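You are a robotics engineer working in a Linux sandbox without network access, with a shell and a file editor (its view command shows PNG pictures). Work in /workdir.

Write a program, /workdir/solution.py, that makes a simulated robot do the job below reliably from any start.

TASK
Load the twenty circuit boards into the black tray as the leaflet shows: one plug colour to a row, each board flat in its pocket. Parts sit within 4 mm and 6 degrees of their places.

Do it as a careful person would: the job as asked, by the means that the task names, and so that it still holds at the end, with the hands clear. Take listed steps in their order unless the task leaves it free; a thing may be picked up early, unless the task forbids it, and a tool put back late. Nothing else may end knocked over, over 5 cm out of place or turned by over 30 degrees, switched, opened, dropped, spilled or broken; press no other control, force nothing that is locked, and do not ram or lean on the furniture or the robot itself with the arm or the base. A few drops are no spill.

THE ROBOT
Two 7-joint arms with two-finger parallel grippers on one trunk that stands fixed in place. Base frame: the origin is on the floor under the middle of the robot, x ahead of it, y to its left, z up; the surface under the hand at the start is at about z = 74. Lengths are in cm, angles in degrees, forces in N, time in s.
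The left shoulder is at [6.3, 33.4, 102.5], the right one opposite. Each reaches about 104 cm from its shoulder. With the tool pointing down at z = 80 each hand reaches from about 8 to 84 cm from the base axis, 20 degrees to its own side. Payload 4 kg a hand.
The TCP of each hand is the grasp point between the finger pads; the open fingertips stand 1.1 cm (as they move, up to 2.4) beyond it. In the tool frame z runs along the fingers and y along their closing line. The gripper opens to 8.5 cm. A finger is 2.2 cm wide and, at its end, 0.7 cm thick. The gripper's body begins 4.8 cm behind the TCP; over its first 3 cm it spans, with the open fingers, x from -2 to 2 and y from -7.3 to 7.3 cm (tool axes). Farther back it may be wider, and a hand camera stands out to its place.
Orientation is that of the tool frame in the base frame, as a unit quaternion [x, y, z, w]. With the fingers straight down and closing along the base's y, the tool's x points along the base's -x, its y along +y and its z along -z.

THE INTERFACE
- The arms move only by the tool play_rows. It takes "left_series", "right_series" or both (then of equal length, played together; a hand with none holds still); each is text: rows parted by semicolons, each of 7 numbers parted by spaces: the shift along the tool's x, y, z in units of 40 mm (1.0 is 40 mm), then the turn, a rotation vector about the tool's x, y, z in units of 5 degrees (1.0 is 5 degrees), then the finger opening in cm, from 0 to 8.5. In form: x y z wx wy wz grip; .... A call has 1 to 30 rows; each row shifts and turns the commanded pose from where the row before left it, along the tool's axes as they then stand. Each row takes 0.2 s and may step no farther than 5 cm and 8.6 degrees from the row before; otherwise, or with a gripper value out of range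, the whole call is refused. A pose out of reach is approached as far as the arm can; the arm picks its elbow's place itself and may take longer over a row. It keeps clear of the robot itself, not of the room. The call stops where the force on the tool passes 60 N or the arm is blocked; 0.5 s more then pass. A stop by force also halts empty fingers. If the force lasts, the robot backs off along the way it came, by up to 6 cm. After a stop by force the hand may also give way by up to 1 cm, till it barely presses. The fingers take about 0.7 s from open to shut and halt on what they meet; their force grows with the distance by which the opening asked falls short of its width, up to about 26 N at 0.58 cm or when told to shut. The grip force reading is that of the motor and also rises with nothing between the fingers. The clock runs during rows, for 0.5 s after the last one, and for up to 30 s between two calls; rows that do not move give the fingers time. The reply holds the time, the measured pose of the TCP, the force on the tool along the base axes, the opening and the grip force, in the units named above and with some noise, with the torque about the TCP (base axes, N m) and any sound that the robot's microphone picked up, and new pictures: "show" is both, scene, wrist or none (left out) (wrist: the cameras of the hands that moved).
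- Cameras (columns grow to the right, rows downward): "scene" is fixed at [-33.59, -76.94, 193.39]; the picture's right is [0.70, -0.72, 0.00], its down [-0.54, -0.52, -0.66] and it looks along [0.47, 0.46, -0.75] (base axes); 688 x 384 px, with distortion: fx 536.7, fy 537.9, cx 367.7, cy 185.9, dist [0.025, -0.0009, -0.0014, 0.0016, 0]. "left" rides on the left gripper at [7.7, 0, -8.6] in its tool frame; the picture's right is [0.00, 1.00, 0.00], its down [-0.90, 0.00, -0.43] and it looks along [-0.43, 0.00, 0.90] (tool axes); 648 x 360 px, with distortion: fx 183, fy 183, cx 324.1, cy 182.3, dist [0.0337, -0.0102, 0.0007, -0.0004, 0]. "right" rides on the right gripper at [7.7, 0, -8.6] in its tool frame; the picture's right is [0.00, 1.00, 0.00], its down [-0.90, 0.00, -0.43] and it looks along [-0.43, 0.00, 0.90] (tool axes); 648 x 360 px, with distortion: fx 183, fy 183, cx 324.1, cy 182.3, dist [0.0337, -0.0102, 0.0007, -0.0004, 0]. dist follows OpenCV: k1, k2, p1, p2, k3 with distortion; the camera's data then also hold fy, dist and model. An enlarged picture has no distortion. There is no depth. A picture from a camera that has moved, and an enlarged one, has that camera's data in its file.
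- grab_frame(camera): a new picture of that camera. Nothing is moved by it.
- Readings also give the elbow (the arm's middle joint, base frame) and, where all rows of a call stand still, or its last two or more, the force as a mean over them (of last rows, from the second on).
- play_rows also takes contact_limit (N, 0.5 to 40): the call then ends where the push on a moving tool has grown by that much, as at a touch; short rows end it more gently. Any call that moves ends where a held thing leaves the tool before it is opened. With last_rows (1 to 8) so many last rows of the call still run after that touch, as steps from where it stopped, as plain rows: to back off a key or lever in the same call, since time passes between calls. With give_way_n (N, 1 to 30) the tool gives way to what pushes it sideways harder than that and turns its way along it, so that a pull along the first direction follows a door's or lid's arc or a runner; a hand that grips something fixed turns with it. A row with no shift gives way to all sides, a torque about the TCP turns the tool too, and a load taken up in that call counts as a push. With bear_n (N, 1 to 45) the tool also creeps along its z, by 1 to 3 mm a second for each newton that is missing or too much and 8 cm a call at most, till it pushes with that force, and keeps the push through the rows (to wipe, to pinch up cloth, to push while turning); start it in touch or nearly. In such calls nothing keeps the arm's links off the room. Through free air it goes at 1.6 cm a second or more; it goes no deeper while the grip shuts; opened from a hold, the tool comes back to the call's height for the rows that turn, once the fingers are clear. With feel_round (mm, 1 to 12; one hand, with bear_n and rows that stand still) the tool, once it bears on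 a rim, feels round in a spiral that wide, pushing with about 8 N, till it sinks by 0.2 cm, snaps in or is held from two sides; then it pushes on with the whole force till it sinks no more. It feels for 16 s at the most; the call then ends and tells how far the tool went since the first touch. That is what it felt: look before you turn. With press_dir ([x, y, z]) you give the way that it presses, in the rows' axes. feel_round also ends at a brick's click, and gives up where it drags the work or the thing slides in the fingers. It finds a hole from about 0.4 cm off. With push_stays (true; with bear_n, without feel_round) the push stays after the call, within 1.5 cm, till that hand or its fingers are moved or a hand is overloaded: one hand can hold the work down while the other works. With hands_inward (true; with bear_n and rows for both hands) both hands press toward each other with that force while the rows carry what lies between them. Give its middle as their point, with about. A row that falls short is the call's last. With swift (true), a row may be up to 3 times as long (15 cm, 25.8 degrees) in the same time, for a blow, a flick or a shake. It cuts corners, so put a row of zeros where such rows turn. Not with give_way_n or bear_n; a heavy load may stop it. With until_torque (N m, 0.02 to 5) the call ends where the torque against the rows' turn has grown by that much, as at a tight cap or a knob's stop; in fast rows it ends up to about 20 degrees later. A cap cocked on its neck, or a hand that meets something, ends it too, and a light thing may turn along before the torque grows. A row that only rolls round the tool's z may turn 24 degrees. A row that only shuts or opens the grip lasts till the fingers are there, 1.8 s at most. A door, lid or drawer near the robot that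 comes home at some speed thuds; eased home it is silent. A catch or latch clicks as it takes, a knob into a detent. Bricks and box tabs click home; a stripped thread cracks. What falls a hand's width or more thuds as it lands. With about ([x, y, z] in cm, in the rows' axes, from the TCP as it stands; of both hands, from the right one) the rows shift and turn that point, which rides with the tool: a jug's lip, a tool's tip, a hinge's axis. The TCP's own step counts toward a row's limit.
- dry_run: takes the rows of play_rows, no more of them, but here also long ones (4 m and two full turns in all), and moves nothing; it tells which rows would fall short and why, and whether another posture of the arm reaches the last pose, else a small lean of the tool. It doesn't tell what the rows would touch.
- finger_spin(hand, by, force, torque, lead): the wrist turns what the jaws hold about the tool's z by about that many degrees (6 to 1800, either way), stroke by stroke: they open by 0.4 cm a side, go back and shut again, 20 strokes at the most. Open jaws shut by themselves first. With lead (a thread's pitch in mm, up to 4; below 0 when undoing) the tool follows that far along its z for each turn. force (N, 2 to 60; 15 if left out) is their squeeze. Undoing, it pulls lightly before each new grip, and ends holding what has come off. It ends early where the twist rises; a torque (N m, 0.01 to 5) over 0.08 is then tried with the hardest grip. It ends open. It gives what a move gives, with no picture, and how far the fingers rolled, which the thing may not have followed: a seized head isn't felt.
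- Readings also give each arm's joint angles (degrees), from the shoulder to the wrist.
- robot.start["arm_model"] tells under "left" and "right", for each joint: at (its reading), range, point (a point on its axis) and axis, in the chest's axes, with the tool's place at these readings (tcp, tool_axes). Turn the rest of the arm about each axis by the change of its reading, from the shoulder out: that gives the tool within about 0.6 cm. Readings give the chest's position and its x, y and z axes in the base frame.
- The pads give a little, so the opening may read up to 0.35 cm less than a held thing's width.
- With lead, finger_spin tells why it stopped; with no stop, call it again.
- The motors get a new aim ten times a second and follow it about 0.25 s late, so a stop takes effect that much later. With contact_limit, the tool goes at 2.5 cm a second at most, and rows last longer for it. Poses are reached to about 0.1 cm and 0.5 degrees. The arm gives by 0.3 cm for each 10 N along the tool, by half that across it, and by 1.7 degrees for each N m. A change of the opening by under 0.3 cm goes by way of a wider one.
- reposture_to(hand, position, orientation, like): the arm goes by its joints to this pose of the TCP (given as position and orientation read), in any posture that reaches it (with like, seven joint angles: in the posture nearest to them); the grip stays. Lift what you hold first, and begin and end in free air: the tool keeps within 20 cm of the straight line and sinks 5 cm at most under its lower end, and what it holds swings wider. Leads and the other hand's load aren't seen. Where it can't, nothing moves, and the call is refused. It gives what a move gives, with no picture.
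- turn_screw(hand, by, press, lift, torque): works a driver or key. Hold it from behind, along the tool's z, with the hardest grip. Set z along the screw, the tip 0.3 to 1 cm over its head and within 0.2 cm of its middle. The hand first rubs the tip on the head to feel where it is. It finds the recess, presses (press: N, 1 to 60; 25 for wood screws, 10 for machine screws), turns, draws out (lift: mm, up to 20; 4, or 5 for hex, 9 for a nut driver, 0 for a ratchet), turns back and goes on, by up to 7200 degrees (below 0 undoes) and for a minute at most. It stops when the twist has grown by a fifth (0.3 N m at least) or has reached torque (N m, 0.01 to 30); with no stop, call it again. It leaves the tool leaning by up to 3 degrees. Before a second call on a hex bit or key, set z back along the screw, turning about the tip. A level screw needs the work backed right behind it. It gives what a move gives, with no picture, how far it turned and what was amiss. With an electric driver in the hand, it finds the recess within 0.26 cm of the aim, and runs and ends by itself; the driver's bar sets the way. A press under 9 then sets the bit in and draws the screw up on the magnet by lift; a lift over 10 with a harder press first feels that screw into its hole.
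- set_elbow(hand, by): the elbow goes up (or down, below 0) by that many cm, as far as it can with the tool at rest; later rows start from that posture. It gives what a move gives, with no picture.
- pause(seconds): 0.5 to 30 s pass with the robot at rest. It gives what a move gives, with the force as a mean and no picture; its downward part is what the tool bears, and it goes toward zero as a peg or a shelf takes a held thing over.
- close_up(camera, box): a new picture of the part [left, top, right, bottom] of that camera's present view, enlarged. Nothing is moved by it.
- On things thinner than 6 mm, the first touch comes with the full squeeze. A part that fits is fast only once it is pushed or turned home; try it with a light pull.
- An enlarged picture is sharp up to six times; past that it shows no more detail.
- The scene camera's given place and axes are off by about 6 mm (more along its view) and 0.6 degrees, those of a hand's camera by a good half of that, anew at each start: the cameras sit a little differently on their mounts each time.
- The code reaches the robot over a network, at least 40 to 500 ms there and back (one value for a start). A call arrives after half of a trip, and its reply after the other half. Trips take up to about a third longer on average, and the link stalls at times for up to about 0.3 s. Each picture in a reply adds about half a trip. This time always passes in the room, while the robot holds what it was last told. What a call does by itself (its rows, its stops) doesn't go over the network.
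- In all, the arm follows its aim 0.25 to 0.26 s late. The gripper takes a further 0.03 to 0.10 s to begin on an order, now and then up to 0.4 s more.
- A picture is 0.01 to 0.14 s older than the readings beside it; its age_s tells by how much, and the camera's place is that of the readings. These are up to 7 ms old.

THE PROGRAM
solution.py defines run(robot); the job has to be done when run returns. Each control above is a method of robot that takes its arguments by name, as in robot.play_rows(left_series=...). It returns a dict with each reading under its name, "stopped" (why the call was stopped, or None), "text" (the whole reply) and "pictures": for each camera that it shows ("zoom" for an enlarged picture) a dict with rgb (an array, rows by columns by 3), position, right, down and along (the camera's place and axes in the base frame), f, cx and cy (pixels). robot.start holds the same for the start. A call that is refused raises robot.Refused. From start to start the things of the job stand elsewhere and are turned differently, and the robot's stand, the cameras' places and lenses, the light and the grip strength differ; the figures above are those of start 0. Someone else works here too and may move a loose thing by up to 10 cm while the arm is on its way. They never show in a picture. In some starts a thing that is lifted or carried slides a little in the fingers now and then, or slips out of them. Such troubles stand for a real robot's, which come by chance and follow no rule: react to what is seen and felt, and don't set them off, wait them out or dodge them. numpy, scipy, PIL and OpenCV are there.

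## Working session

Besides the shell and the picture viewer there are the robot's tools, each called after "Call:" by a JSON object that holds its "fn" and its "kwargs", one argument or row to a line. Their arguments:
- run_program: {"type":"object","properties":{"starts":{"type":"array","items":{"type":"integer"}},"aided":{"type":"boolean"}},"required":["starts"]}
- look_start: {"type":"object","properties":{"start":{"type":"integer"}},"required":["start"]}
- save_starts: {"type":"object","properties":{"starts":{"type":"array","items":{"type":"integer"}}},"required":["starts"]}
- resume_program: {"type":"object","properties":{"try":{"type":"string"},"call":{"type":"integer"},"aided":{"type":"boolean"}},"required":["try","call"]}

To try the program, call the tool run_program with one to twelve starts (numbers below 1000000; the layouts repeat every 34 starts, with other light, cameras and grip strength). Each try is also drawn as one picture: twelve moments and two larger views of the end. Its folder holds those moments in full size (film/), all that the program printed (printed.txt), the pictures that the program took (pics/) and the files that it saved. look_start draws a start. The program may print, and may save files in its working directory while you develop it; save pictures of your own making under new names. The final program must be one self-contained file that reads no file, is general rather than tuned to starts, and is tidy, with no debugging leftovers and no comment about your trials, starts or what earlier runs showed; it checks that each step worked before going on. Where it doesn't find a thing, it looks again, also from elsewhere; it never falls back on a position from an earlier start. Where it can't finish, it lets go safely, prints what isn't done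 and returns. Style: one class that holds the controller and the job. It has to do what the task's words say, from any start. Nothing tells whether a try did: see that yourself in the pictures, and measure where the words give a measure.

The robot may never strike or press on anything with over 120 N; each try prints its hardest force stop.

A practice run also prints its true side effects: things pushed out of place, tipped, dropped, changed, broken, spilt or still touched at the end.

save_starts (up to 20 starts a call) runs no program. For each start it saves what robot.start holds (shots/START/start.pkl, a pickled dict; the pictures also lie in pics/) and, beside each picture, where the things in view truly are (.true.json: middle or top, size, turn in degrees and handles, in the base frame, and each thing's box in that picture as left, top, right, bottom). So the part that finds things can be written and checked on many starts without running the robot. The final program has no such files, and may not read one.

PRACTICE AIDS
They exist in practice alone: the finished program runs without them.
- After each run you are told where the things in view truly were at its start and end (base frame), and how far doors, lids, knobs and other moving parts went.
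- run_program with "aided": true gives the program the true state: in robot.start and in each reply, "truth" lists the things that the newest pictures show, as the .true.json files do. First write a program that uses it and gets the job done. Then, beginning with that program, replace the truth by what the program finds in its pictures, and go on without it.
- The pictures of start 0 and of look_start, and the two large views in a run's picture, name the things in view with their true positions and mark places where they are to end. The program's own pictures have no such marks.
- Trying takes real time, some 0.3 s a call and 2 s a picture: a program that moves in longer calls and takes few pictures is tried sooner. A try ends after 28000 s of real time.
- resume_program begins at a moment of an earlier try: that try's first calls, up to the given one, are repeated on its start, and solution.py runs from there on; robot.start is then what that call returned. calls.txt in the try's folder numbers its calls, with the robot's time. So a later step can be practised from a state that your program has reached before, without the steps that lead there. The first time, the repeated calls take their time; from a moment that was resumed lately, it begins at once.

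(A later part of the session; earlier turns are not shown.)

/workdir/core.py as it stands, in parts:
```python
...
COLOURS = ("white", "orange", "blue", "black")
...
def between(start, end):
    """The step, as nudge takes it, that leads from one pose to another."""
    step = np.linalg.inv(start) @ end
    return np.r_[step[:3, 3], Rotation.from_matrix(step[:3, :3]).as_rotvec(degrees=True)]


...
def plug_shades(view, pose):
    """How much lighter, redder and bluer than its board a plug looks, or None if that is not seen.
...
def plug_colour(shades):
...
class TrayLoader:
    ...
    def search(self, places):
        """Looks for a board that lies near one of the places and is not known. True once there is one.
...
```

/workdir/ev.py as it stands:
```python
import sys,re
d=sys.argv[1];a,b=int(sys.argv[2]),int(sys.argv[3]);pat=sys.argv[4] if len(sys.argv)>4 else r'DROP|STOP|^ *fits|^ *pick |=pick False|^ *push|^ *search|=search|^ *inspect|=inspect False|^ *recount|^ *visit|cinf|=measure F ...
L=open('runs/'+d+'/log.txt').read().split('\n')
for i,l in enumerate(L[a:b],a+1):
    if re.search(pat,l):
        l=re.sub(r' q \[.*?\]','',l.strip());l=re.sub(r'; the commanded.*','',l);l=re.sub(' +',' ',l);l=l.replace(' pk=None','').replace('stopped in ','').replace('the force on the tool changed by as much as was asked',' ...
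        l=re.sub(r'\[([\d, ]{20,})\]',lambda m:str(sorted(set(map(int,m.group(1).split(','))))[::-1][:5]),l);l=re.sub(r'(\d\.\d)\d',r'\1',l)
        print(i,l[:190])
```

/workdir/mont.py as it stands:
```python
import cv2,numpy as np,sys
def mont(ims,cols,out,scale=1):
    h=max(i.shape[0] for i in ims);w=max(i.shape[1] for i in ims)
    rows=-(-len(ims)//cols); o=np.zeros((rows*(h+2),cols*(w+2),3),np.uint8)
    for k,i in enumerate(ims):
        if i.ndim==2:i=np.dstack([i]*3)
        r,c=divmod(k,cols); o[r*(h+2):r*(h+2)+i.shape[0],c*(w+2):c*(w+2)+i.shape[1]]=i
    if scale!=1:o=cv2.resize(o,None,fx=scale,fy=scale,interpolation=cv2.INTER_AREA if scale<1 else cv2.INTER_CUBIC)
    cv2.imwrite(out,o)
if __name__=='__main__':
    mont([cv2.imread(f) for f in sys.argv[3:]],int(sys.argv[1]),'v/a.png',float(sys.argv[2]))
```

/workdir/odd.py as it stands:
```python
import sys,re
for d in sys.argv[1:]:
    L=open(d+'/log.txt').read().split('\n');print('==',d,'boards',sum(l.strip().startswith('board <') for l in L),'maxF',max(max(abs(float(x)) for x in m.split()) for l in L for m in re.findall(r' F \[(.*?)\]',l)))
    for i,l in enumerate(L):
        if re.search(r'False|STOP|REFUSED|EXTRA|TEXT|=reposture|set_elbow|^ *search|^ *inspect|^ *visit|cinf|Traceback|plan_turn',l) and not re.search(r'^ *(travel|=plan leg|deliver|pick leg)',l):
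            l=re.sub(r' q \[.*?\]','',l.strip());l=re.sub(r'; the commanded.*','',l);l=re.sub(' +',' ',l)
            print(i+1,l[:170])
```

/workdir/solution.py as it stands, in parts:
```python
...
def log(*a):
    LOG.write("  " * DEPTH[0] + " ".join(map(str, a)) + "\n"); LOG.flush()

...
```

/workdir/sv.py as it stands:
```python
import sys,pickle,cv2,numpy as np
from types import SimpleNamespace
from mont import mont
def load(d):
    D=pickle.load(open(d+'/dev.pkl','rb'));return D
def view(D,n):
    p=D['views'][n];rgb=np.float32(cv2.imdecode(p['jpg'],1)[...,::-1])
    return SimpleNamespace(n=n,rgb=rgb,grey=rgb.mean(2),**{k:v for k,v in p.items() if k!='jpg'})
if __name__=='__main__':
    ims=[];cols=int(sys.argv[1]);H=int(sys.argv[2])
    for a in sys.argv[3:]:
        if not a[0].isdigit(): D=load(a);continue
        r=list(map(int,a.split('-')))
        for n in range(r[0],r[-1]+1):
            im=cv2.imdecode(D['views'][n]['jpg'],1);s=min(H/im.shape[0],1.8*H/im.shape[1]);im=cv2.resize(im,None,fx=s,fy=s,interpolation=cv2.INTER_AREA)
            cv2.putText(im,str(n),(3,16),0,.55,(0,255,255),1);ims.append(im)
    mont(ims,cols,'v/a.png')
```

View /workdir/v/a.png

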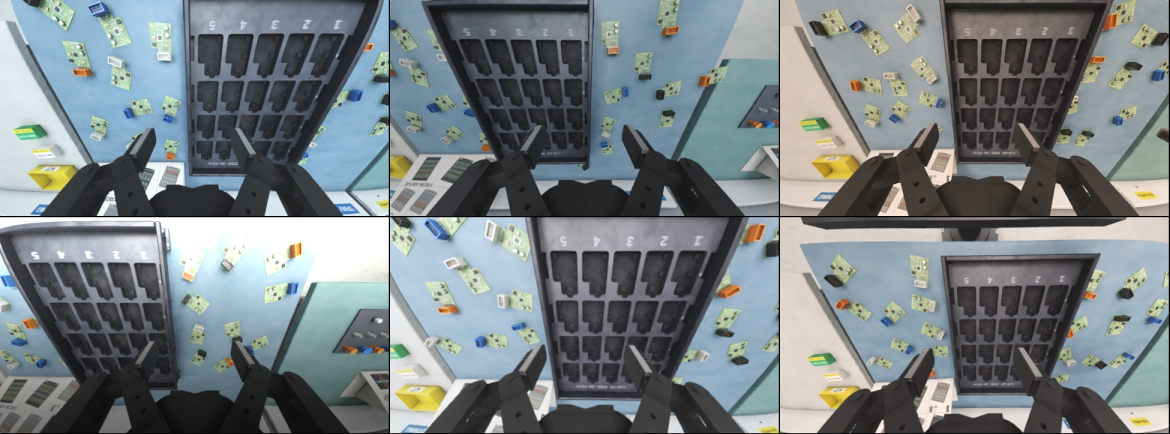

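Call:
{"fn": "run_program", "kwargs": {
  "starts": [239,257,248,204,228,206,284,287]
}}

```text
start 239: the program ran to its end; ended at 868 s after 608 calls; force stops 0; side effects: none; picture: runs/025_start239/film.png
truly, at the start (base frame, cm): white-plug board middle [76.5, -62.3, 75.1], turned -71.0 degrees; white-plug board middle [78.2, -33.6, 75.1], turned 14.0 degrees; white-plug board middle [30.9, -42.3, 75.1], turned -168.0 degrees; white-plug board middle [63.9, 25.2, 75.1], turned 74.0 degrees; white-plug board middle [49.9, -48.6, 75.1], turned -43.0 degrees; orange-plug board middle [57.6, -35.2, 75.1], turned 178.0 degrees; orange-plug board middle [38.3, 22.3, 75.1], turned -116.0 degrees; orange-plug board middle [80.6, 37.9, 75.1], turned 39.0 degrees; orange-plug board middle [37.4, 50.2, 75.1], turned 24.0 degrees; orange-plug board middle [51.5, -62.9, 75.1], turned 109.0 degrees; blue-plug board middle [47.3, 52.8, 75.2], turned 11.0 degrees; blue-plug board middle [63.3, -48.9, 75.2], turned -106.0 degrees; blue-plug board middle [68.8, 50.5, 75.2], turned -153.0 degrees; blue-plug board middle [77.4, -49.3, 75.2], turned -28.0 degrees; blue-plug board middle [42.4, -33.4, 75.2], turned 176.0 degrees; black-plug board middle [36.7, -61.1, 75.2], turned 146.0 degrees
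truly, at the end (base frame, cm): white-plug board middle [76.9, -12.3, 78.2], turned -90.0 degrees; white-plug board middle [76.9, -5.1, 78.2], turned -91.0 degrees; white-plug board middle [77.0, 2.4, 78.2], turned -90.0 degrees; white-plug board middle [77.0, 9.7, 78.2], turned -90.0 degrees; white-plug board middle [77.0, -19.7, 78.2], turned -91.0 degrees; orange-plug board middle [65.6, -12.2, 78.2], turned -90.0 degrees; orange-plug board middle [65.7, -5.0, 78.2], turned -90.0 degrees; orange-plug board middle [65.7, 2.3, 78.2], turned -90.0 degrees; orange-plug board middle [65.7, 9.7, 78.2], turned -90.0 degrees; orange-plug board middle [65.7, -19.7, 78.2], turned -90.0 degrees; blue-plug board middle [54.6, 9.6, 78.3], turned -90.0 degrees; blue-plug board middle [54.5, -12.4, 78.3], turned -90.0 degrees; blue-plug board middle [54.6, 2.4, 78.3], turned -90.0 degrees; blue-plug board middle [54.6, -5.0, 78.3], turned -89.0 degrees; blue-plug board middle [54.4, -19.7, 78.3], turned -91.0 degrees; black-plug board middle [43.4, -19.7, 78.3], turned -90.0 degrees
All twenty boards sit in their pockets.
picks 20 calls 608 pics 177 sim 868 real 634 cpu 50

start 257: the program ran to its end; ended at 882 s after 628 calls; force stops 0; side effects: none; picture: runs/025_start257/film.png
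truly, at the start (base frame, cm): white-plug board middle [71.3, -53.6, 75.1], turned 175.0 degrees; white-plug board middle [49.5, -22.9, 75.1], turned 168.0 degrees; white-plug board middle [35.8, -24.2, 75.1], turned -37.0 degrees; white-plug board middle [72.3, 54.7, 75.1], turned -91.0 degrees; white-plug board middle [60.5, -49.0, 75.1], turned 110.0 degrees; orange-plug board middle [74.5, -27.7, 75.1], turned 55.0 degrees; orange-plug board middle [35.4, 34.4, 75.1], turned -99.0 degrees; orange-plug board middle [45.8, 33.4, 75.1], turned -2.0 degrees; orange-plug board middle [32.9, 63.0, 75.1], turned 105.0 degrees; orange-plug board middle [46.4, -51.9, 75.1], turned 140.0 degrees; blue-plug board middle [46.5, 62.6, 75.2], turned -31.0 degrees; blue-plug board middle [62.2, -26.8, 75.2], turned -74.0 degrees; blue-plug board middle [54.9, 47.9, 75.2], turned -162.0 degrees; blue-plug board middle [72.2, -38.8, 75.2], turned 105.0 degrees; blue-plug board middle [47.3, -38.5, 75.2], turned 13.0 degrees; black-plug board middle [34.4, -48.5, 75.2], turned -83.0 degrees
truly, at the end (base frame, cm): white-plug board middle [76.9, -2.4, 78.2], turned -90.0 degrees; white-plug board middle [77.0, 5.0, 78.2], turned -90.0 degrees; white-plug board middle [76.9, 12.4, 78.2], turned -90.0 degrees; white-plug board middle [77.0, 19.7, 78.2], turned -91.0 degrees; white-plug board middle [76.9, -9.7, 78.2], turned -90.0 degrees; orange-plug board middle [65.6, -2.4, 78.2], turned -90.0 degrees; orange-plug board middle [65.6, 5.1, 78.2], turned -90.0 degrees; orange-plug board middle [65.9, 12.5, 78.2], turned -90.0 degrees; orange-plug board middle [65.7, 19.7, 78.2], turned -90.0 degrees; orange-plug board middle [65.8, -9.7, 78.2], turned -90.0 degrees; blue-plug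 board middle [54.6, 19.7, 78.3], turned -90.0 degrees; blue-plug board middle [54.5, -2.2, 78.3], turned -90.0 degrees; blue-plug board middle [54.4, 12.3, 78.3], turned -90.0 degrees; blue-plug board middle [54.4, 5.0, 78.3], turned -90.0 degrees; blue-plug board middle [54.5, -9.5, 78.3], turned -90.0 degrees; black-plug board middle [43.3, -9.7, 78.3], turned -91.0 degrees
All twenty boards sit in their pockets.
picks 20 calls 628 pics 177 sim 882 real 638 cpu 50

start 248: the program ran to its end; ended at 942 s after 634 calls; force stops 0; side effects: none; picture: runs/025_start248/film.png
truly, at the start (base frame, cm): white-plug board middle [80.3, -47.6, 75.1], turned -1.0 degrees; white-plug board middle [52.4, -29.3, 75.1], turned -174.0 degrees; white-plug board middle [39.9, -29.8, 75.1], turned 92.0 degrees; white-plug board middle [72.9, 56.2, 75.1], turned 10.0 degrees; white-plug board middle [54.4, -40.2, 75.1], turned 67.0 degrees; orange-plug board middle [82.0, -28.8, 75.1], turned 124.0 degrees; orange-plug board middle [34.2, 26.4, 75.1], turned -89.0 degrees; orange-plug board middle [75.8, 39.7, 75.1], turned -95.0 degrees; orange-plug board middle [41.7, 57.2, 75.1], turned 43.0 degrees; orange-plug board middle [59.8, -58.0, 75.1], turned 118.0 degrees; blue-plug board middle [49.1, 44.2, 75.2], turned -180.0 degrees; blue-plug board middle [66.3, -28.7, 75.2], turned -112.0 degrees; blue-plug board middle [57.2, 56.7, 75.2], turned -168.0 degrees; blue-plug board middle [68.1, -44.0, 75.2], turned 74.0 degrees; blue-plug board middle [41.1, -41.3, 75.2], turned -109.0 degrees; black-plug board middle [41.5, -55.1, 75.2], turned 159.0 degrees
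truly, at the end (base frame, cm): white-plug board middle [76.9, 14.7, 78.2], turned -90.0 degrees; white-plug board middle [77.0, -7.4, 78.2], turned -90.0 degrees; white-plug board middle [77.0, -14.8, 78.2], turned -90.0 degrees; white-plug board middle [76.9, 7.3, 78.2], turned -90.0 degrees; white-plug board middle [76.9, 0.1, 78.2], turned -90.0 degrees; orange-plug board middle [65.7, 0.1, 78.2], turned -90.0 degrees; orange-plug board middle [65.7, -14.6, 78.2], turned -89.0 degrees; orange-plug board middle [65.8, 7.3, 78.2], turned -90.0 degrees; orange-plug board middle [65.8, 14.7, 78.2], turned -90.0 degrees; orange-plug board middle [65.7, -7.3, 78.2], turned -90.0 degrees; blue-plug board middle [54.6, 14.8, 78.3], turned -90.0 degrees; blue-plug board middle [54.5, -7.3, 78.3], turned -90.0 degrees; blue-plug board middle [54.6, 7.4, 78.3], turned -90.0 degrees; blue-plug board middle [54.5, 0.0, 78.3], turned -90.0 degrees; blue-plug board middle [54.5, -14.8, 78.3], turned -90.0 degrees; black-plug board middle [43.4, -14.7, 78.3], turned -90.0 degrees
All twenty boards sit in their pockets.
picks 22 calls 634 pics 183 sim 942 real 675 cpu 53

start 204: the program ran to its end; ended at 848 s after 613 calls; force stops 0; side effects: none; picture: runs/025_start204/film.png
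truly, at the start (base frame, cm): white-plug board middle [61.2, -51.7, 75.1], turned -118.0 degrees; white-plug board middle [43.1, -25.7, 75.1], turned -58.0 degrees; white-plug board middle [29.7, -27.4, 75.1], turned 30.0 degrees; white-plug board middle [56.3, 32.4, 75.1], turned 106.0 degrees; white-plug board middle [47.9, -36.8, 75.1], turned 88.0 degrees; orange-plug board middle [70.2, -27.5, 75.1], turned -132.0 degrees; orange-plug board middle [26.9, 35.9, 75.1], turned -163.0 degrees; orange-plug board middle [42.6, 34.7, 75.1], turned 91.0 degrees; orange-plug board middle [30.1, 62.2, 75.1], turned -176.0 degrees; orange-plug board middle [48.0, -48.0, 75.1], turned 166.0 degrees; blue-plug board middle [42.0, 62.0, 75.2], turned -158.0 degrees; blue-plug board middle [54.6, -25.4, 75.2], turned -25.0 degrees; blue-plug board middle [61.1, 56.9, 75.2], turned -156.0 degrees; blue-plug board middle [59.4, -40.0, 75.2], turned -138.0 degrees; blue-plug board middle [32.9, -40.3, 75.2], turned 115.0 degrees; black-plug board middle [29.1, -51.8, 75.2], turned -171.0 degrees
truly, at the end (base frame, cm): white-plug board middle [72.0, 4.8, 78.2], turned -90.0 degrees; white-plug board middle [71.9, 12.3, 78.2], turned -90.0 degrees; white-plug board middle [72.1, -9.8, 78.2], turned -91.0 degrees; white-plug board middle [71.9, 19.8, 78.2], turned -90.0 degrees; white-plug board middle [71.9, -2.3, 78.2], turned -90.0 degrees; orange-plug board middle [60.7, -2.3, 78.2], turned -91.0 degrees; orange-plug board middle [60.9, 19.8, 78.2], turned -90.0 degrees; orange-plug board middle [60.6, 5.0, 78.2], turned -90.0 degrees; orange-plug board middle [60.8, 12.4, 78.2], turned -90.0 degrees; orange-plug board middle [60.7, -9.7, 78.2], turned -90.0 degrees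; blue-plug board middle [49.5, 19.7, 78.3], turned -90.0 degrees; blue-plug board middle [49.6, -2.3, 78.3], turned -91.0 degrees; blue-plug board middle [49.5, 12.4, 78.3], turned -89.0 degrees; blue-plug board middle [49.5, 5.0, 78.3], turned -90.0 degrees; blue-plug board middle [49.5, -9.9, 78.3], turned -91.0 degrees; black-plug board middle [38.4, -9.6, 78.3], turned -90.0 degrees
All twenty boards sit in their pockets.
picks 20 calls 613 pics 177 sim 848 real 626 cpu 51

start 228: the program ran to its end; ended at 1234 s after 837 calls; force stops 0; side effects: none; picture: runs/025_start228/film.png
truly, at the start (base frame, cm): white-plug board middle [62.1, -55.7, 75.1], turned 131.0 degrees; white-plug board middle [45.6, -25.8, 75.1], turned 166.0 degrees; white-plug board middle [30.5, -23.1, 75.1], turned 148.0 degrees; white-plug board middle [66.8, 35.9, 75.1], turned 1.0 degrees; white-plug board middle [39.0, -36.8, 75.1], turned 106.0 degrees; orange-plug board middle [70.3, -25.5, 75.1], turned 66.0 degrees; orange-plug board middle [30.2, 32.3, 75.1], turned 3.0 degrees; orange-plug board middle [40.6, 33.4, 75.1], turned -52.0 degrees; orange-plug board middle [31.6, 61.9, 75.1], turned 161.0 degrees; orange-plug board middle [45.2, -48.1, 75.1], turned -89.0 degrees; blue-plug board middle [46.7, 58.7, 75.2], turned -78.0 degrees; blue-plug board middle [57.3, -25.1, 75.2], turned 104.0 degrees; blue-plug board middle [59.8, 65.3, 75.2], turned 81.0 degrees; blue-plug board middle [60.4, -38.1, 75.2], turned 165.0 degrees; blue-plug board middle [26.3, -37.5, 75.2], turned -146.0 degrees; black-plug board middle [28.9, -50.8, 75.2], turned 38.0 degrees
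truly, at the end (base frame, cm): white-plug board middle [71.9, 4.9, 78.2], turned -90.0 degrees; white-plug board middle [72.0, -2.6, 78.2], turned -90.0 degrees; white-plug board middle [72.0, 19.7, 78.2], turned -90.0 degrees; white-plug board middle [72.1, 12.2, 78.2], turned -90.0 degrees; white-plug board middle [71.9, -9.8, 78.2], turned -90.0 degrees; orange-plug board middle [60.7, -2.4, 78.2], turned -90.0 degrees; orange-plug board middle [60.7, 19.7, 78.2], turned -90.0 degrees; orange-plug board middle [60.8, 4.9, 78.2], turned -90.0 degrees; orange-plug board middle [60.9, 12.3, 78.2], turned -90.0 degrees; orange-plug board middle [60.8, -9.7, 78.2], turned -90.0 degrees; blue-plug board middle [49.6, 19.7, 78.3], turned -90.0 degrees; blue-plug board middle [49.5, -2.2, 78.3], turned -90.0 degrees; blue-plug board middle [49.5, 12.2, 78.3], turned -90.0 degrees; blue-plug board middle [49.6, 5.0, 78.3], turned -90.0 degrees; blue-plug board middle [49.7, -9.8, 78.3], turned -90.0 degrees; black-plug board middle [38.3, -9.8, 78.3], turned -90.0 degrees
All twenty boards sit in their pockets.
picks 23 calls 837 pics 235 sim 1234 real 829 cpu 73

start 206: the program ran to its end; ended at 845 s after 607 calls; force stops 0; side effects: none; picture: runs/025_start206/film.png
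truly, at the start (base frame, cm): white-plug board middle [63.6, -66.3, 75.1], turned -119.0 degrees; white-plug board middle [70.7, -52.8, 75.1], turned -152.0 degrees; white-plug board middle [34.9, -38.1, 75.1], turned -93.0 degrees; white-plug board middle [67.2, 19.1, 75.1], turned -112.0 degrees; white-plug board middle [43.4, -51.8, 75.1], turned 69.0 degrees; orange-plug board middle [75.3, -39.3, 75.1], turned -109.0 degrees; orange-plug board middle [32.7, 17.0, 75.1], turned -86.0 degrees; orange-plug board middle [27.7, 34.0, 75.1], turned -83.0 degrees; orange-plug board middle [44.9, 56.2, 75.1], turned -171.0 degrees; orange-plug board middle [39.4, -63.1, 75.1], turned -95.0 degrees; blue-plug board middle [52.1, 21.7, 75.2], turned 17.0 degrees; blue-plug board middle [55.8, -37.9, 75.2], turned -116.0 degrees; blue-plug board middle [80.5, 20.1, 75.2], turned 103.0 degrees; blue-plug board middle [55.3, -49.2, 75.2], turned -169.0 degrees; blue-plug board middle [31.3, -50.3, 75.2], turned 104.0 degrees; black-plug board middle [27.1, -64.3, 75.2], turned 135.0 degrees
truly, at the end (base frame, cm): white-plug board middle [72.0, -10.0, 78.2], turned -90.0 degrees; white-plug board middle [71.9, -2.8, 78.2], turned -90.0 degrees; white-plug board middle [71.9, -24.7, 78.2], turned -90.0 degrees; white-plug board middle [71.9, 4.7, 78.2], turned -90.0 degrees; white-plug board middle [72.0, -17.4, 78.2], turned -90.0 degrees; orange-plug board middle [60.8, -17.4, 78.2], turned -90.0 degrees; orange-plug board middle [60.7, -2.6, 78.2], turned -90.0 degrees; orange-plug board middle [60.6, -10.0, 78.2], turned -91.0 degrees; orange-plug board middle [60.8, 4.7, 78.2], turned -90.0 degrees; orange-plug board middle [60.7, -24.7, 78.2], turned -90.0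 degrees; blue-plug board middle [49.5, 4.6, 78.3], turned -90.0 degrees; blue-plug board middle [49.6, -10.0, 78.3], turned -90.0 degrees; blue-plug board middle [49.6, -2.6, 78.3], turned -90.0 degrees; blue-plug board middle [49.4, -17.4, 78.3], turned -90.0 degrees; blue-plug board middle [49.4, -24.7, 78.3], turned -90.0 degrees; black-plug board middle [38.4, -24.6, 78.3], turned -90.0 degrees
All twenty boards sit in their pockets.
picks 20 calls 607 pics 177 sim 845 real 624 cpu 52

start 284: the program ran to its end; ended at 1012 s after 623 calls; force stops 0; side effects: none; picture: runs/025_start284/film.png
truly, at the start (base frame, cm): white-plug board middle [44.0, -56.3, 75.1], turned 97.0 degrees; white-plug board middle [45.5, -31.0, 75.1], turned 161.0 degrees; white-plug board middle [29.0, -27.7, 75.1], turned 77.0 degrees; white-plug board middle [57.5, 31.7, 75.1], turned 132.0 degrees; white-plug board middle [51.0, -45.8, 75.1], turned 59.0 degrees; orange-plug board middle [74.2, -30.8, 75.1], turned -15.0 degrees; orange-plug board middle [42.7, 35.7, 75.1], turned -105.0 degrees; orange-plug board middle [43.3, 27.0, 75.1], turned -89.0 degrees; orange-plug board middle [29.7, 57.0, 75.1], turned 69.0 degrees; orange-plug board middle [66.7, -42.7, 75.1], turned -121.0 degrees; blue-plug board middle [43.4, 60.2, 75.2], turned -83.0 degrees; blue-plug board middle [60.9, -27.3, 75.2], turned -86.0 degrees; blue-plug board middle [55.4, 48.5, 75.2], turned 18.0 degrees; blue-plug board middle [72.7, -56.3, 75.2], turned 112.0 degrees; blue-plug board middle [28.8, -47.7, 75.2], turned 45.0 degrees; black-plug board middle [45.4, -66.4, 75.2], turned -2.0 degrees
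truly, at the end (base frame, cm): white-plug board middle [71.9, -14.7, 78.2], turned -90.0 degrees; white-plug board middle [72.0, -7.4, 78.2], turned -90.0 degrees; white-plug board middle [72.1, 7.3, 78.2], turned -90.0 degrees; white-plug board middle [72.1, 14.8, 78.2], turned -90.0 degrees; white-plug board middle [71.8, -0.2, 78.2], turned -90.0 degrees; orange-plug board middle [60.7, -7.4, 78.2], turned -90.0 degrees; orange-plug board middle [60.7, 7.3, 78.2], turned -90.0 degrees; orange-plug board middle [60.7, 0.0, 78.2], turned -90.0 degrees; orange-plug board middle [60.8, 14.6, 78.2], turned -90.0 degrees; orange-plug board middle [60.8, -14.8, 78.2], turned -90.0 degrees; blue-plug board middle [49.5, 14.7, 78.3], turned -90.0 degrees; blue-plug board middle [49.4, -7.2, 78.3], turned -90.0 degrees; blue-plug board middle [49.6, 7.5, 78.3], turned -90.0 degrees; blue-plug board middle [49.6, 0.0, 78.3], turned -90.0 degrees; blue-plug board middle [49.6, -14.7, 78.3], turned -89.0 degrees; black-plug board middle [38.4, -14.8, 78.3], turned -90.0 degrees
All twenty boards sit in their pockets.
picks 20 calls 623 pics 177 sim 1012 real 699 cpu 51

start 287: the program ran to its end; ended at 1055 s after 695 calls; force stops 0; side effects: none; picture: runs/025_start287/film.png
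truly, at the start (base frame, cm): white-plug board middle [75.0, -33.9, 75.1], turned 7.0 degrees; white-plug board middle [49.4, -33.1, 75.1], turned -70.0 degrees; white-plug board middle [35.4, -35.8, 75.1], turned 111.0 degrees; white-plug board middle [74.9, 41.2, 75.1], turned 93.0 degrees; white-plug board middle [49.9, -46.6, 75.1], turned -27.0 degrees; orange-plug board middle [68.6, -45.4, 75.1], turned -110.0 degrees; orange-plug board middle [35.6, 24.6, 75.1], turned 170.0 degrees; orange-plug board middle [66.1, 28.4, 75.1], turned 15.0 degrees; orange-plug board middle [35.2, 52.1, 75.1], turned -138.0 degrees; orange-plug board middle [53.7, -61.4, 75.1], turned 78.0 degrees; blue-plug board middle [50.8, 51.8, 75.2], turned -44.0 degrees; blue-plug board middle [61.8, -34.9, 75.2], turned -84.0 degrees; blue-plug board middle [63.1, 52.1, 75.2], turned -46.0 degrees; blue-plug board middle [74.2, -56.9, 75.2], turned -85.0 degrees; blue-plug board middle [33.4, -47.8, 75.2], turned 72.0 degrees; black-plug board middle [41.0, -60.7, 75.2], turned 136.0 degrees
truly, at the end (base frame, cm): white-plug board middle [76.9, 2.1, 78.2], turned -90.0 degrees; white-plug board middle [76.9, -12.5, 78.2], turned -89.0 degrees; white-plug board middle [77.0, -19.9, 78.2], turned -90.0 degrees; white-plug board middle [76.8, 9.4, 78.2], turned -90.0 degrees; white-plug board middle [76.9, -5.2, 78.2], turned -90.0 degrees; orange-plug board middle [65.7, -12.5, 78.2], turned -90.0 degrees; orange-plug board middle [65.7, -5.3, 78.2], turned -90.0 degrees; orange-plug board middle [65.6, 2.3, 78.2], turned -90.0 degrees; orange-plug board middle [65.8, 9.5, 78.2], turned -90.0 degrees; orange-plug board middle [65.8, -20.0, 78.2], turned -90.0 degrees; blue-plug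 board middle [54.4, 9.6, 78.3], turned -90.0 degrees; blue-plug board middle [54.4, -12.6, 78.3], turned -90.0 degrees; blue-plug board middle [54.5, 2.2, 78.3], turned -90.0 degrees; blue-plug board middle [54.6, -5.0, 78.3], turned -90.0 degrees; blue-plug board middle [54.7, -19.8, 78.3], turned -90.0 degrees; black-plug board middle [43.3, -20.0, 78.3], turned -90.0 degrees
All twenty boards sit in their pockets.
picks 24 calls 695 pics 193 sim 1055 real 729 cpu 56
```

```bash
cd /workdir && OMP_NUM_THREADS=1 python3 odd.py runs/025_* 2>&1 | grep -v "=reposture True\|set_elbow\|=travel False\|=insert False" | cut -c1-170; for d in runs/025_*; do echo -n "$d  "; grep -o "fits view[0-9]* \[[0-9, ]*\]" $d/log.txt | python3 -c "
import sys,re,numpy as np
v=[max([0]+list(map(int,re.findall(r'\d+',l.split('[')[1])))) for l in sys.stdin]
print(len(v),np.percentile(v,[0,5,25,50]))"; done
```

```text
== runs/025_start204 boards 20 maxF 2.3
== runs/025_start206 boards 20 maxF 1.7
== runs/025_start228 boards 19 maxF 2.6
162 search list25
304 inspect [ 29.7 -51.28 75.57]
785 =measure_held False
797 =measure_held False
809 =measure_held False
821 =measure_held False
833 =measure_held False
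845 =measure_held False
858 =measure_held False
861 #432 t636.9 play_rows left rows6 [31.32 58.4 77.79] F [-0.7 -0.5 1.9] o 3.55 g 43.7 STOP stopped in row 6 (left hand): the force on the tool changed by as much as was
862 =feel_to False
870 =measure False <orange P(31.39 61.78 74.35 y-108.3 t0.9) pk=None>
871 visit <orange P(31.39 61.78 74.35 y-108.3 t0.9) pk=None>
877 =measure False <orange P(31.39 61.78 74.35 y-108.3 t0.9) pk=None>
878 search [[31.39 61.78 74.35]]
884 inspect [29.18 53.6 75.42]
964 plan_turn <orange T(28.83 52.86 76.31 y-106.4 t4.7) pk=None> arr(751, 1101) dict
965 =plan_turn leg<c5.6 <orange T(28.83 52.86 76.31 y-106.4 t4.7) pk=None> left g2206(side3 lean50 var23) -> P(34.61 53.45 78.04 y-30.0 t58.0) pk=False>
1003 =measure False <orange P(34.53 53.52 78.04 y-30.0 t58.3) pk=None>
1004 visit <orange P(34.53 53.52 78.04 y-30.0 t58.3) pk=None>
1510 =pick False
== runs/025_start239 boards 20 maxF 3.2
== runs/025_start248 boards 20 maxF 2.0
223 =pick False
369 visit <white P(41.52 -30.57 74.18 y-30.3 t0.0) pk=None>
== runs/025_start257 boards 20 maxF 1.5
== runs/025_start284 boards 20 maxF 1.9
== runs/025_start287 boards 20 maxF 1.8
177 =measure_held False
185 visit <white P(74.51 41.57 73.95 y-179.1 t0.0) pk=None>
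194 =pick False
237 visit <white P(70.08 41.26 73.96 y89.4 t0.0) pk=None>
1028 =measure_held False
1036 visit <blue P(73.47 -56.58 73.95 y6.1 t0.0) pk=None>
1045 =pick False
1231 #580 t896.5 play_rows left rows14 [49.39 13.72 86.64] F [0.7 0.6 0. ] o 2.3 g 0.0 STOP stopped in row 11 (left hand): the held thing left the tool
1236 search arr(3, 3)
1243 inspect [45.01 21.59 75.31]
runs/025_start204  120 [28.   43.   46.75 50.  ]
runs/025_start206  120 [29. 43. 47. 50.]
runs/025_start228  164 [ 0.  0. 40. 46.]
runs/025_start239  120 [37.   43.95 48.75 51.  ]
runs/025_start248  126 [41.   44.   47.25 51.  ]
runs/025_start257  120 [35.   39.95 46.   49.  ]
runs/025_start284  120 [43. 45. 47. 50.]
runs/025_start287  134 [39.   43.65 47.   50.  ]
```

```bash
cd /workdir && sed -n 755,800p runs/025_start228/log.txt | sed 's/ q \[.*\]//' | cut -c1-190; python3 ev.py 025_start228 850 900
```

```text
      #400 t589.9 play_rows left rows28 [31.45 58.49 81.47] F [-0.4 -0.5 -1.2] o 8.5 g 0.0 
    =travel True 
    measure left <orange P(31.60 61.89 74.14 y-108.0 t0.0) pk=None>
      fits view108 [50] P(31.56 61.82 74.17 y-108.5 t0.2)
    =measure True <orange P(31.55 61.82 74.15 y-108.4 t0.0) pk=None>
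    #402 t591.9 play_rows left rows2 [31.43 58.49 81.48] F [ 0.9 -0.4  0.5] o 4.9 g 0.1 
    settle left T(31.41 58.40 79.49 y-108.4 t5.0) [[0.00,0.00,2.00]] 0.15
      #403 t593.4 play_rows left rows4 [31.43 58.36 79.62] F [-0.3  0.6  0.3] o 4.9 g 0.2 
    =settle True 
    feel_to left T(31.41 58.40 77.69 y-108.4 t5.0)
      #404 t595.2 play_rows left rows6 [31.51 58.43 77.53] F [-0.2  0.9 -0.2] o 4.9 g 0.1 
    =feel_to True 
    #405 t596.7 play_rows left rows2 [31.49 58.41 77.54] F [ 0.4 -0.6  1. ] o 3.5 g 43.5 
    #406 t598.4 play_rows left rows5 [31.46 58.38 80.55] F [ 0.6  0.  -0.5] o 3.5 g 43.7 
    measure_held
      fits view109 [49] P(31.56 61.83 77.18 y-108.4 t0.3)
    =measure_held True P(31.56 61.83 77.18 y-108.4 t0.3) dgrip [-0.06  0.02  0.03 -0.08  0.32  0.03]
  =pick True 
  deliver leg<c0.2 <orange P(31.55 61.82 74.15 y-108.4 t0.0) pk=None> left g10(side0 lean-5 var0) -> P(60.62 12.30 77.64 y0.0 t0.0) pk=True>
    insert P(5.60 7.36 -1.00 y-0.0 t0.0)
      travel left T(63.90 13.29 85.02 y0.0 t5.4)
        #409 t603.2 play_rows left rows18 [47.52 35.81 86.38] F [ 1.2 -0.2 -1.3] o 3.5 g 43.8 
        #410 t607.5 play_rows left rows18 [64.01 13.26 84.88] F [ 0.5  0.5 -0.5] o 3.55 g 43.4 
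      =travel True 
      measure_held
        fits view110 [0, 39, 14, 19, 11] P(60.73 19.54 77.25 y-0.3 t0.2) P(71.97 4.71 77.18 y0.2 t0.1)
        fits view110 [0, 39, 14] P(60.73 19.54 77.25 y-0.3 t0.2)
        fits view110 [0, 39, 14] P(60.73 19.54 77.25 y-0.3 t0.2)
        fits view110 [0]
        fits view110 [0, 39, 14] P(60.73 19.54 77.25 y-0.3 t0.2)
      =measure_held False 
    =insert False 
    insert P(5.60 7.36 -1.00 y-0.0 t0.0)
      travel left T(63.90 13.29 85.02 y0.0 t5.4)
        #413 t610.4 play_rows left rows3 [63.84 13.26 84.98] F [0.2 0.2 0.4] o 3.55 g 43.7 
      =travel True 
      measure_held
        fits view111 [0, 39, 13, 18, 13] P(60.73 19.54 77.24 y-0.3 t0.2) P(71.96 4.70 77.16 y0.1 t0.2)
        fits view111 [0, 39, 14] P(60.73 19.54 77.24 y-0.3 t0.2)
        fits view111 [0, 39, 13] P(60.73 19.54 77.24 y-0.3 t0.2)
        fits view111 [0]
        fits view111 [0, 39, 15, 0, 0] P(60.73 19.54 77.24 y-0.3 t0.2)
      =measure_held False 
    =insert False 
    insert P(5.48 7.48 -1.00 y-0.0 t0.0)
      travel left T(63.78 13.41 85.02 y0.0 t5.4)
853 fits view116 [0]
854 fits view116 [0]
855 fits view116 [0]
856 fits view116 [0]
857 fits view116 [0]
858 =measure_held False
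861 #432 t636.9 play_rows left rows6 [31.3 58.4 77.7] F [-0.7 -0.5 1.9] o 3.5 g 43.7 STOP row 6 (left hand): touch
869 fits view117 [0]
870 =measure False <orange P(31.3 61.7 74.3 y-108.3 t0.9)>
871 visit <orange P(31.3 61.7 74.3 y-108.3 t0.9)>
876 fits view118 [0]
877 =measure False <orange P(31.3 61.7 74.3 y-108.3 t0.9)>
878 search [[31.3 61.7 74.3]]
884 inspect [29.1 53.6 75.4]
890 fits view121 [32, 27, 19] P(29.1 45.2 74.1 y-58.2 t0.5) T(28.8 52.8 76.3 y-106.4 t4.7)
892 =search True
```

```bash
cd /workdir && python3 sv.py 4 260 runs/025_start228 109-110 116-121
```

```text
(no output)
```

View /workdir/v/a.png

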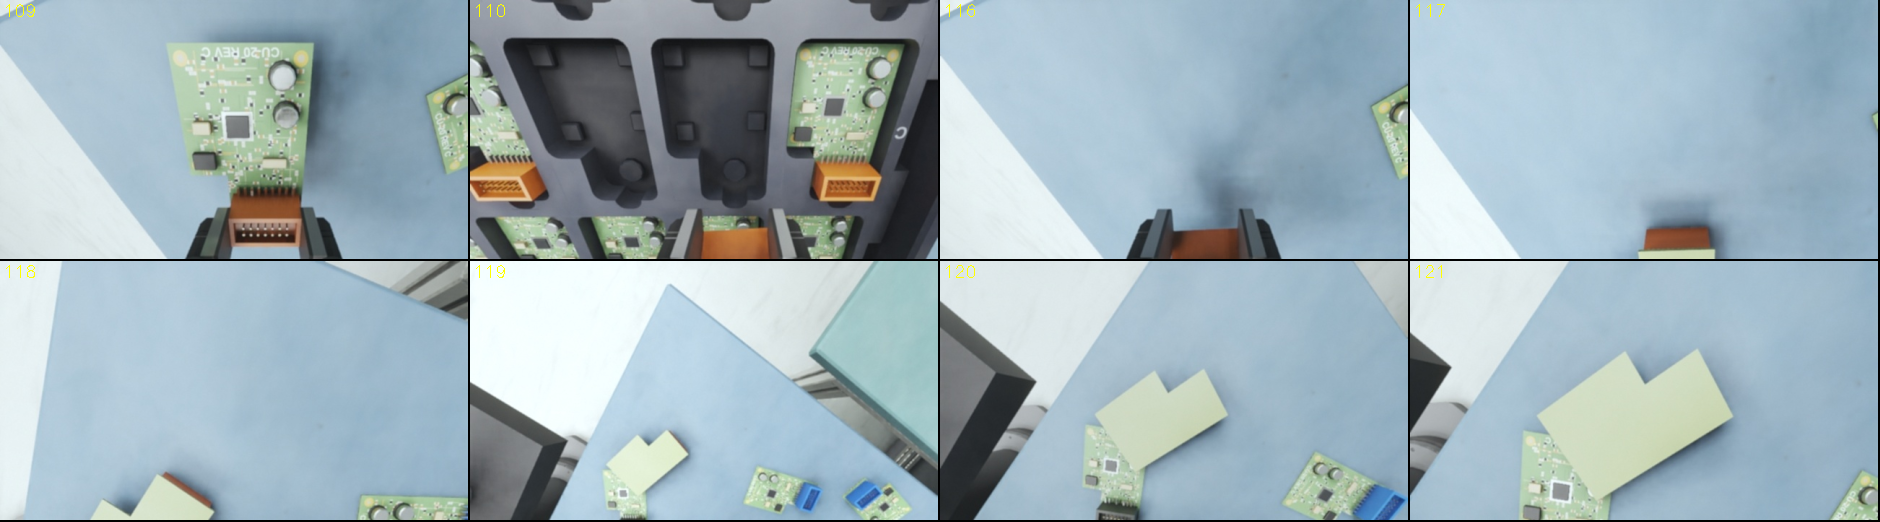

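```bash
cd /workdir && python3 - <<'E'
import glob,re,numpy as np
n=0;out=[]
for f in sorted(glob.glob('runs/01[2-9]*/log.txt')+glob.glob('runs/02*/log.txt')):
    for i,l in enumerate(open(f)):
        m=re.search(r'dgrip \[(.*?)\]',l)
        if m:
            n+=1; v=np.array(m.group(1).split(),float)
            if np.linalg.norm(v[3:])>5: out.append((f.split('/')[1],i+1,v))
print(n,len(out))
for o in out: print(*o)
E
cat exp2.py
```

```text
3405 24
012_start0 253 [-2.400e-01  9.100e-01  1.000e-02  1.400e-01  1.900e-01 -1.279e+01]
013_start16 582 [ 0.3   0.14 -0.51 -0.05 -7.72  0.19]
013_start16 639 [ 0.15 -0.08 -0.37 -0.08 -5.26  0.04]
013_start2 884 [ 0.14 -0.09 -0.38 -2.96 -4.67 -0.48]
013_start2 1639 [ 2.600e-01 -6.500e-01  1.000e-02 -1.300e-01  2.000e-02  1.261e+01]
013_start22 903 [ 0.08  0.26 -0.75  9.36 -4.1   0.66]
013_start22 1474 [ 0.57 -1.09 -0.15  0.53  1.66 25.86]
013_start8 768 [ 0.25  0.02 -0.48  0.38 -6.52  0.52]
014_start10 2397 [-0.02  0.06  0.05  3.13  4.    0.85]
014_start10 2416 [ 0.03  0.02 -0.02  8.04 -9.27  0.17]
014_start10 2424 [-0.02  0.03  0.03 -6.43  4.84 -0.14]
014_start5 321 [ 0.15 -0.01 -0.16  3.89 -2.55  2.83]
014_start5 1097 [ 0.36 -0.61  0.05  0.07  0.32 11.72]
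014_start5 3002 [ -0.15   0.77   0.02   0.11   0.35 -12.52]
014_start9 2027 [ 3.600e-01 -8.400e-01 -1.000e-02 -2.270e+00 -2.290e+00  1.288e+01]
015_start17 2538 [ 3.300e-01 -7.900e-01  2.000e-02  8.000e-02 -1.000e-02  1.306e+01]
015_start18 2271 [ 2.000e-01 -7.100e-01  1.000e-02 -2.700e-01  2.000e-01  1.299e+01]
016_start21 1453 [ -0.38   1.27  -0.08  -0.09  -0.08 -24.67]
017_start30 642 [ 0.11 -0.06 -0.39  0.13 -5.01  0.23]
017_start30 867 [  0.39  -0.03  -1.43  -1.83 -10.92   0.07]
019_start104 1601 [ 0.13 -0.7  -0.1   0.05  0.26 12.59]
019_start108 1318 [ 0.26 -0.1  -0.37 -3.8  -4.17 -0.9 ]
025_start206 1193 [ 0.25 -0.83  0.04  0.03  0.54 12.97]
025_start287 813 [  0.56   0.18  -1.55   1.38 -16.37  -0.1 ]

class Dev(Dev):
    rng = None; drop = False; drops = 0; cut = None; last = None
    def deliver(self, leg):
        if self.rng is None: self.rng = np.random.default_rng(int(abs(self.readings["left_force"][0]) * 10 + self.tray[0, 3] * 1000))
        seated = sum(b.pocket is not None for b in self.boards)
        self.drop = leg.to_pocket and seated != self.last and self.rng.random() < 0.7
        self.last = seated
        return super().deliver(leg)
    def rows(self, hand, poses):
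        rows = super().rows(hand, poses)
        if self.cut is not None:
            rows = [r if i < self.cut else r.rsplit(" ", 1)[0] + " %.2f" % (self.held.width + 1.0) for i, r in enumerate(rows)]
        return rows
    def follow(self, hand, poses, **o):
        if self.drop and self.held and self.held.hand == hand and len(poses) > 12:
            self.drop = False; self.drops += 1
            y = np.array([abs(between(self.tray, p @ np.linalg.inv(self.held.grip))[1]) for p in poses])
            k = int(np.argmin(abs(y - self.rng.uniform(19, 29)))) if self.rng.random() < 0.65 else int(self.rng.integers(2, len(poses) - 1))
            log("DROP", k, len(poses), show(poses[k] @ np.linalg.inv(self.held.grip)))
            self.cut = min(k + 1, len(poses) - 1)
            super().follow(hand, poses[:k + 5]); self.cut = None
            self.opening[hand] = self.held.width + 1.0
            return False
        return super().follow(hand, poses, **o)
    def finish(self):
        print("drops", self.drops); super().finish()
```

```bash
cd /workdir && python3 sv.py 4 260 runs/019_start104 103 114-115 117 113 94 240 145
```

```text
(no output)
```

View /workdir/v/a.png

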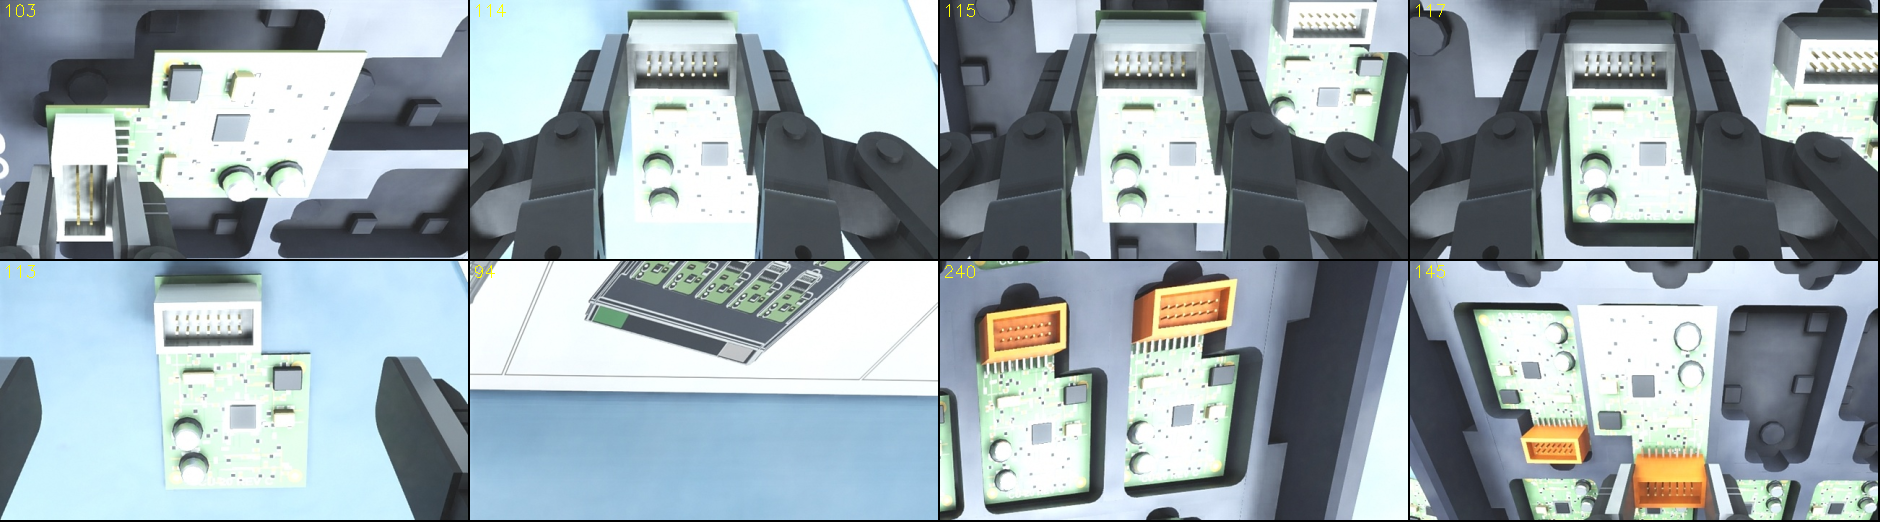

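```bash
cd /workdir && cp core.py core_v6.py && cat truthall.py | head -30; ls shots/2/pics; cat > t27.py <<'E'
import sys,glob,json,numpy as np,cv2
import core as C
from sv import load,view
from multiprocessing import Pool
np.set_printoptions(precision=2,suppress=True,linewidth=200)
def truth(layout):
    T=[]
    for f in glob.glob('shots/%d/pics/*.true.json'%layout):
        j=json.load(open(f)); j=j['things'] if isinstance(j,dict) and 'things' in j else j
        for t in j:
            if 'plug' in t['name']: T.append((t['name'].split('-')[0],np.array(t['middle'][:2])))
    return T
def one(d):
    D=load(d); T=truth(int(d.split('start')[1])%34); out=[]; cache={}
    for n,pose,sh in D['shades']:
        l=C.between(D['tray'],pose)
        if abs(l[0])<20 and abs(l[1])<17:
            if abs(l[2]+1.5)>.3: continue
            c=C.COLOURS[int(round(1.5-l[0]/11.2))]
        else:
            m=[t for t in T if np.linalg.norm(t[1]-pose[:2,3])<1.0]
            if not m: continue
            c=m[0][0]
        if n not in cache: cache={n:view(D,n)}
        v=cache[n]; rgb=v.rgb; r=[]
        for g in (1,1.1,1.2):
            v.rgb=np.minimum(rgb*g,255); r.append(C.plug_shades(v,pose))
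        v.rgb=rgb
        out.append((d[5:],n,c,r))
    return out
if __name__=='__main__':
    R=sum(Pool(8).map(one,sorted(glob.glob('runs/01[3679]*')+glob.glob('runs/025*'))),[])
    for k in range(3):
        print('gain',k)
        for c in C.COLOURS:
            S=[r for r in R if r[2]==c and r[3][k] is not None]; A=np.array([r[3][k] for r in S])
            bad=[(r[0],r[1]) for r in S if C.plug_colour([r[3][k]])!=c]
            print(c,len(S),*[np.percentile(A[:,i],[0,1,50,99,100]) for i in range(3)],len(bad),bad[:3])
E
OMP_NUM_THREADS=1 python3 t27.py
```

```text
import json,glob,numpy as np
def truth(s):
    T={}
    for f in glob.glob(f'shots/{s}/pics/*.true.json'):
        for t in json.load(open(f))['things']:
            T[(t['name'],tuple(t['centre']))]=t
    return list(T.values())
if __name__=='__main__':
    for s in range(34):
        T=truth(s); c=np.array([t['centre'] for t in T])
        L=c[c[:,1]>5];R=c[c[:,1]<=5]
        D=np.linalg.norm(c[:,None,:2]-c[None,:,:2],axis=2)+np.eye(len(c))*99
        print(s,len(T),len(L),len(R),'L',L.min(0),L.max(0),'R',R.min(0),R.max(0),'dmin %.1f'%D.min(),max(t['tilt'] for t in T), ''.join(sorted(t['name'][:3][-1] for t in T if t['centre'][1]>5)))
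000_left.json
000_left.png
000_left.true.json
000_right.json
000_right.png
000_right.true.json
000_scene.json
000_scene.png
000_scene.true.jsonmultiprocessing.pool.RemoteTraceback: 
"""
Traceback (most recent call last):
  File "/workdir/t27.py", line 14, in one
    D=load(d); T=truth(int(d.split('start')[1])%34); out=[]; cache={}
                 ~~~~~^^^^^^^^^^^^^^^^^^^^^^^^^^^^^
  File "/workdir/t27.py", line 11, in truth
    if 'plug' in t['name']: T.append((t['name'].split('-')[0],np.array(t['middle'][:2])))
                                                                       ~^^^^^^^^^^
KeyError: 'middle'
"""

The above exception was the direct cause of the following exception:

Traceback (most recent call last):
  File "/workdir/t27.py", line 32, in <module>
    R=sum(Pool(8).map(one,sorted(glob.glob('runs/01[3679]*')+glob.glob('runs/025*'))),[])
          ~~~~~~~~~~~^^^^^^^^^^^^^^^^^^^^^^^^^^^^^^^^^^^^^^^^^^^^^^^^^^^^^^^^^^^^^^^^
KeyError: 'middle'
```

```bash
cd /workdir && sed -i "s/t\['middle'\]/t['centre']/" t27.py && OMP_NUM_THREADS=1 python3 t27.py; nproc
```

```text
gain 0
white 1138 [-0.07  0.12  0.29  0.47  0.55] [-0.05 -0.05 -0.01  0.08  1.18] [-0.74  0.03  0.08  0.17  0.27] 2 [('013_start4', 92), ('013_start4', 93)]
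orange 1055 [-0.3  -0.22 -0.01  0.26  0.34] [0.16 0.29 1.05 1.43 1.48] [-1.07 -0.99 -0.54 -0.07  0.07] 2 [('013_start1', 19), ('013_start1', 31)]
blue 1085 [-0.31 -0.26 -0.07  0.2   0.28] [-0.9  -0.88 -0.63 -0.23 -0.17] [0.24 0.35 0.91 1.26 1.3 ] 1 [('016_start23', 26)]
black 502 [-0.86 -0.8  -0.47 -0.05  0.06] [-0.07 -0.05  0.02  0.12  0.18] [0.03 0.05 0.1  0.14 0.16] 0 []
gain 1
white 1138 [-0.07  0.06  0.27  0.47  0.54] [-0.08 -0.05 -0.01  0.08  1.2 ] [-0.75  0.03  0.08  0.19  0.27] 10 [('013_start4', 92), ('013_start4', 93), ('017_start30', 27)]
orange 1055 [-0.31 -0.23 -0.02  0.24  0.32] [0.12 0.29 1.06 1.45 1.5 ] [-1.08 -0.99 -0.51 -0.03  0.09] 2 [('013_start1', 19), ('013_start1', 31)]
blue 1085 [-0.31 -0.26 -0.07  0.19  0.28] [-0.91 -0.89 -0.63 -0.2  -0.12] [0.23 0.35 0.92 1.27 1.32] 2 [('016_start23', 26), ('025_start204', 21)]
black 502 [-0.87 -0.81 -0.47 -0.05  0.06] [-0.08 -0.05  0.02  0.12  0.18] [0.02 0.05 0.1  0.15 0.16] 0 []
gain 2
white 1138 [-0.08  0.    0.22  0.45  0.48] [-0.1  -0.06 -0.01  0.08  1.21] [-0.73  0.01  0.08  0.2   0.27] 51 [('013_start1', 22), ('013_start4', 92), ('013_start4', 93)]
orange 1055 [-0.31 -0.24 -0.03  0.22  0.3 ] [0.11 0.28 1.07 1.47 1.52] [-1.09 -0.98 -0.45  0.03  0.11] 2 [('013_start1', 19), ('013_start1', 31)]
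blue 1085 [-0.31 -0.26 -0.08  0.18  0.27] [-0.92 -0.89 -0.61 -0.13 -0.  ] [0.22 0.34 0.93 1.28 1.33] 4 [('016_start23', 26), ('017_start30', 25), ('025_start204', 21)]
black 502 [-0.87 -0.81 -0.47 -0.04  0.07] [-0.1  -0.05  0.02  0.13  0.18] [-0.09  0.05  0.1   0.15  0.16] 1 [('019_start104', 197)]
2
```

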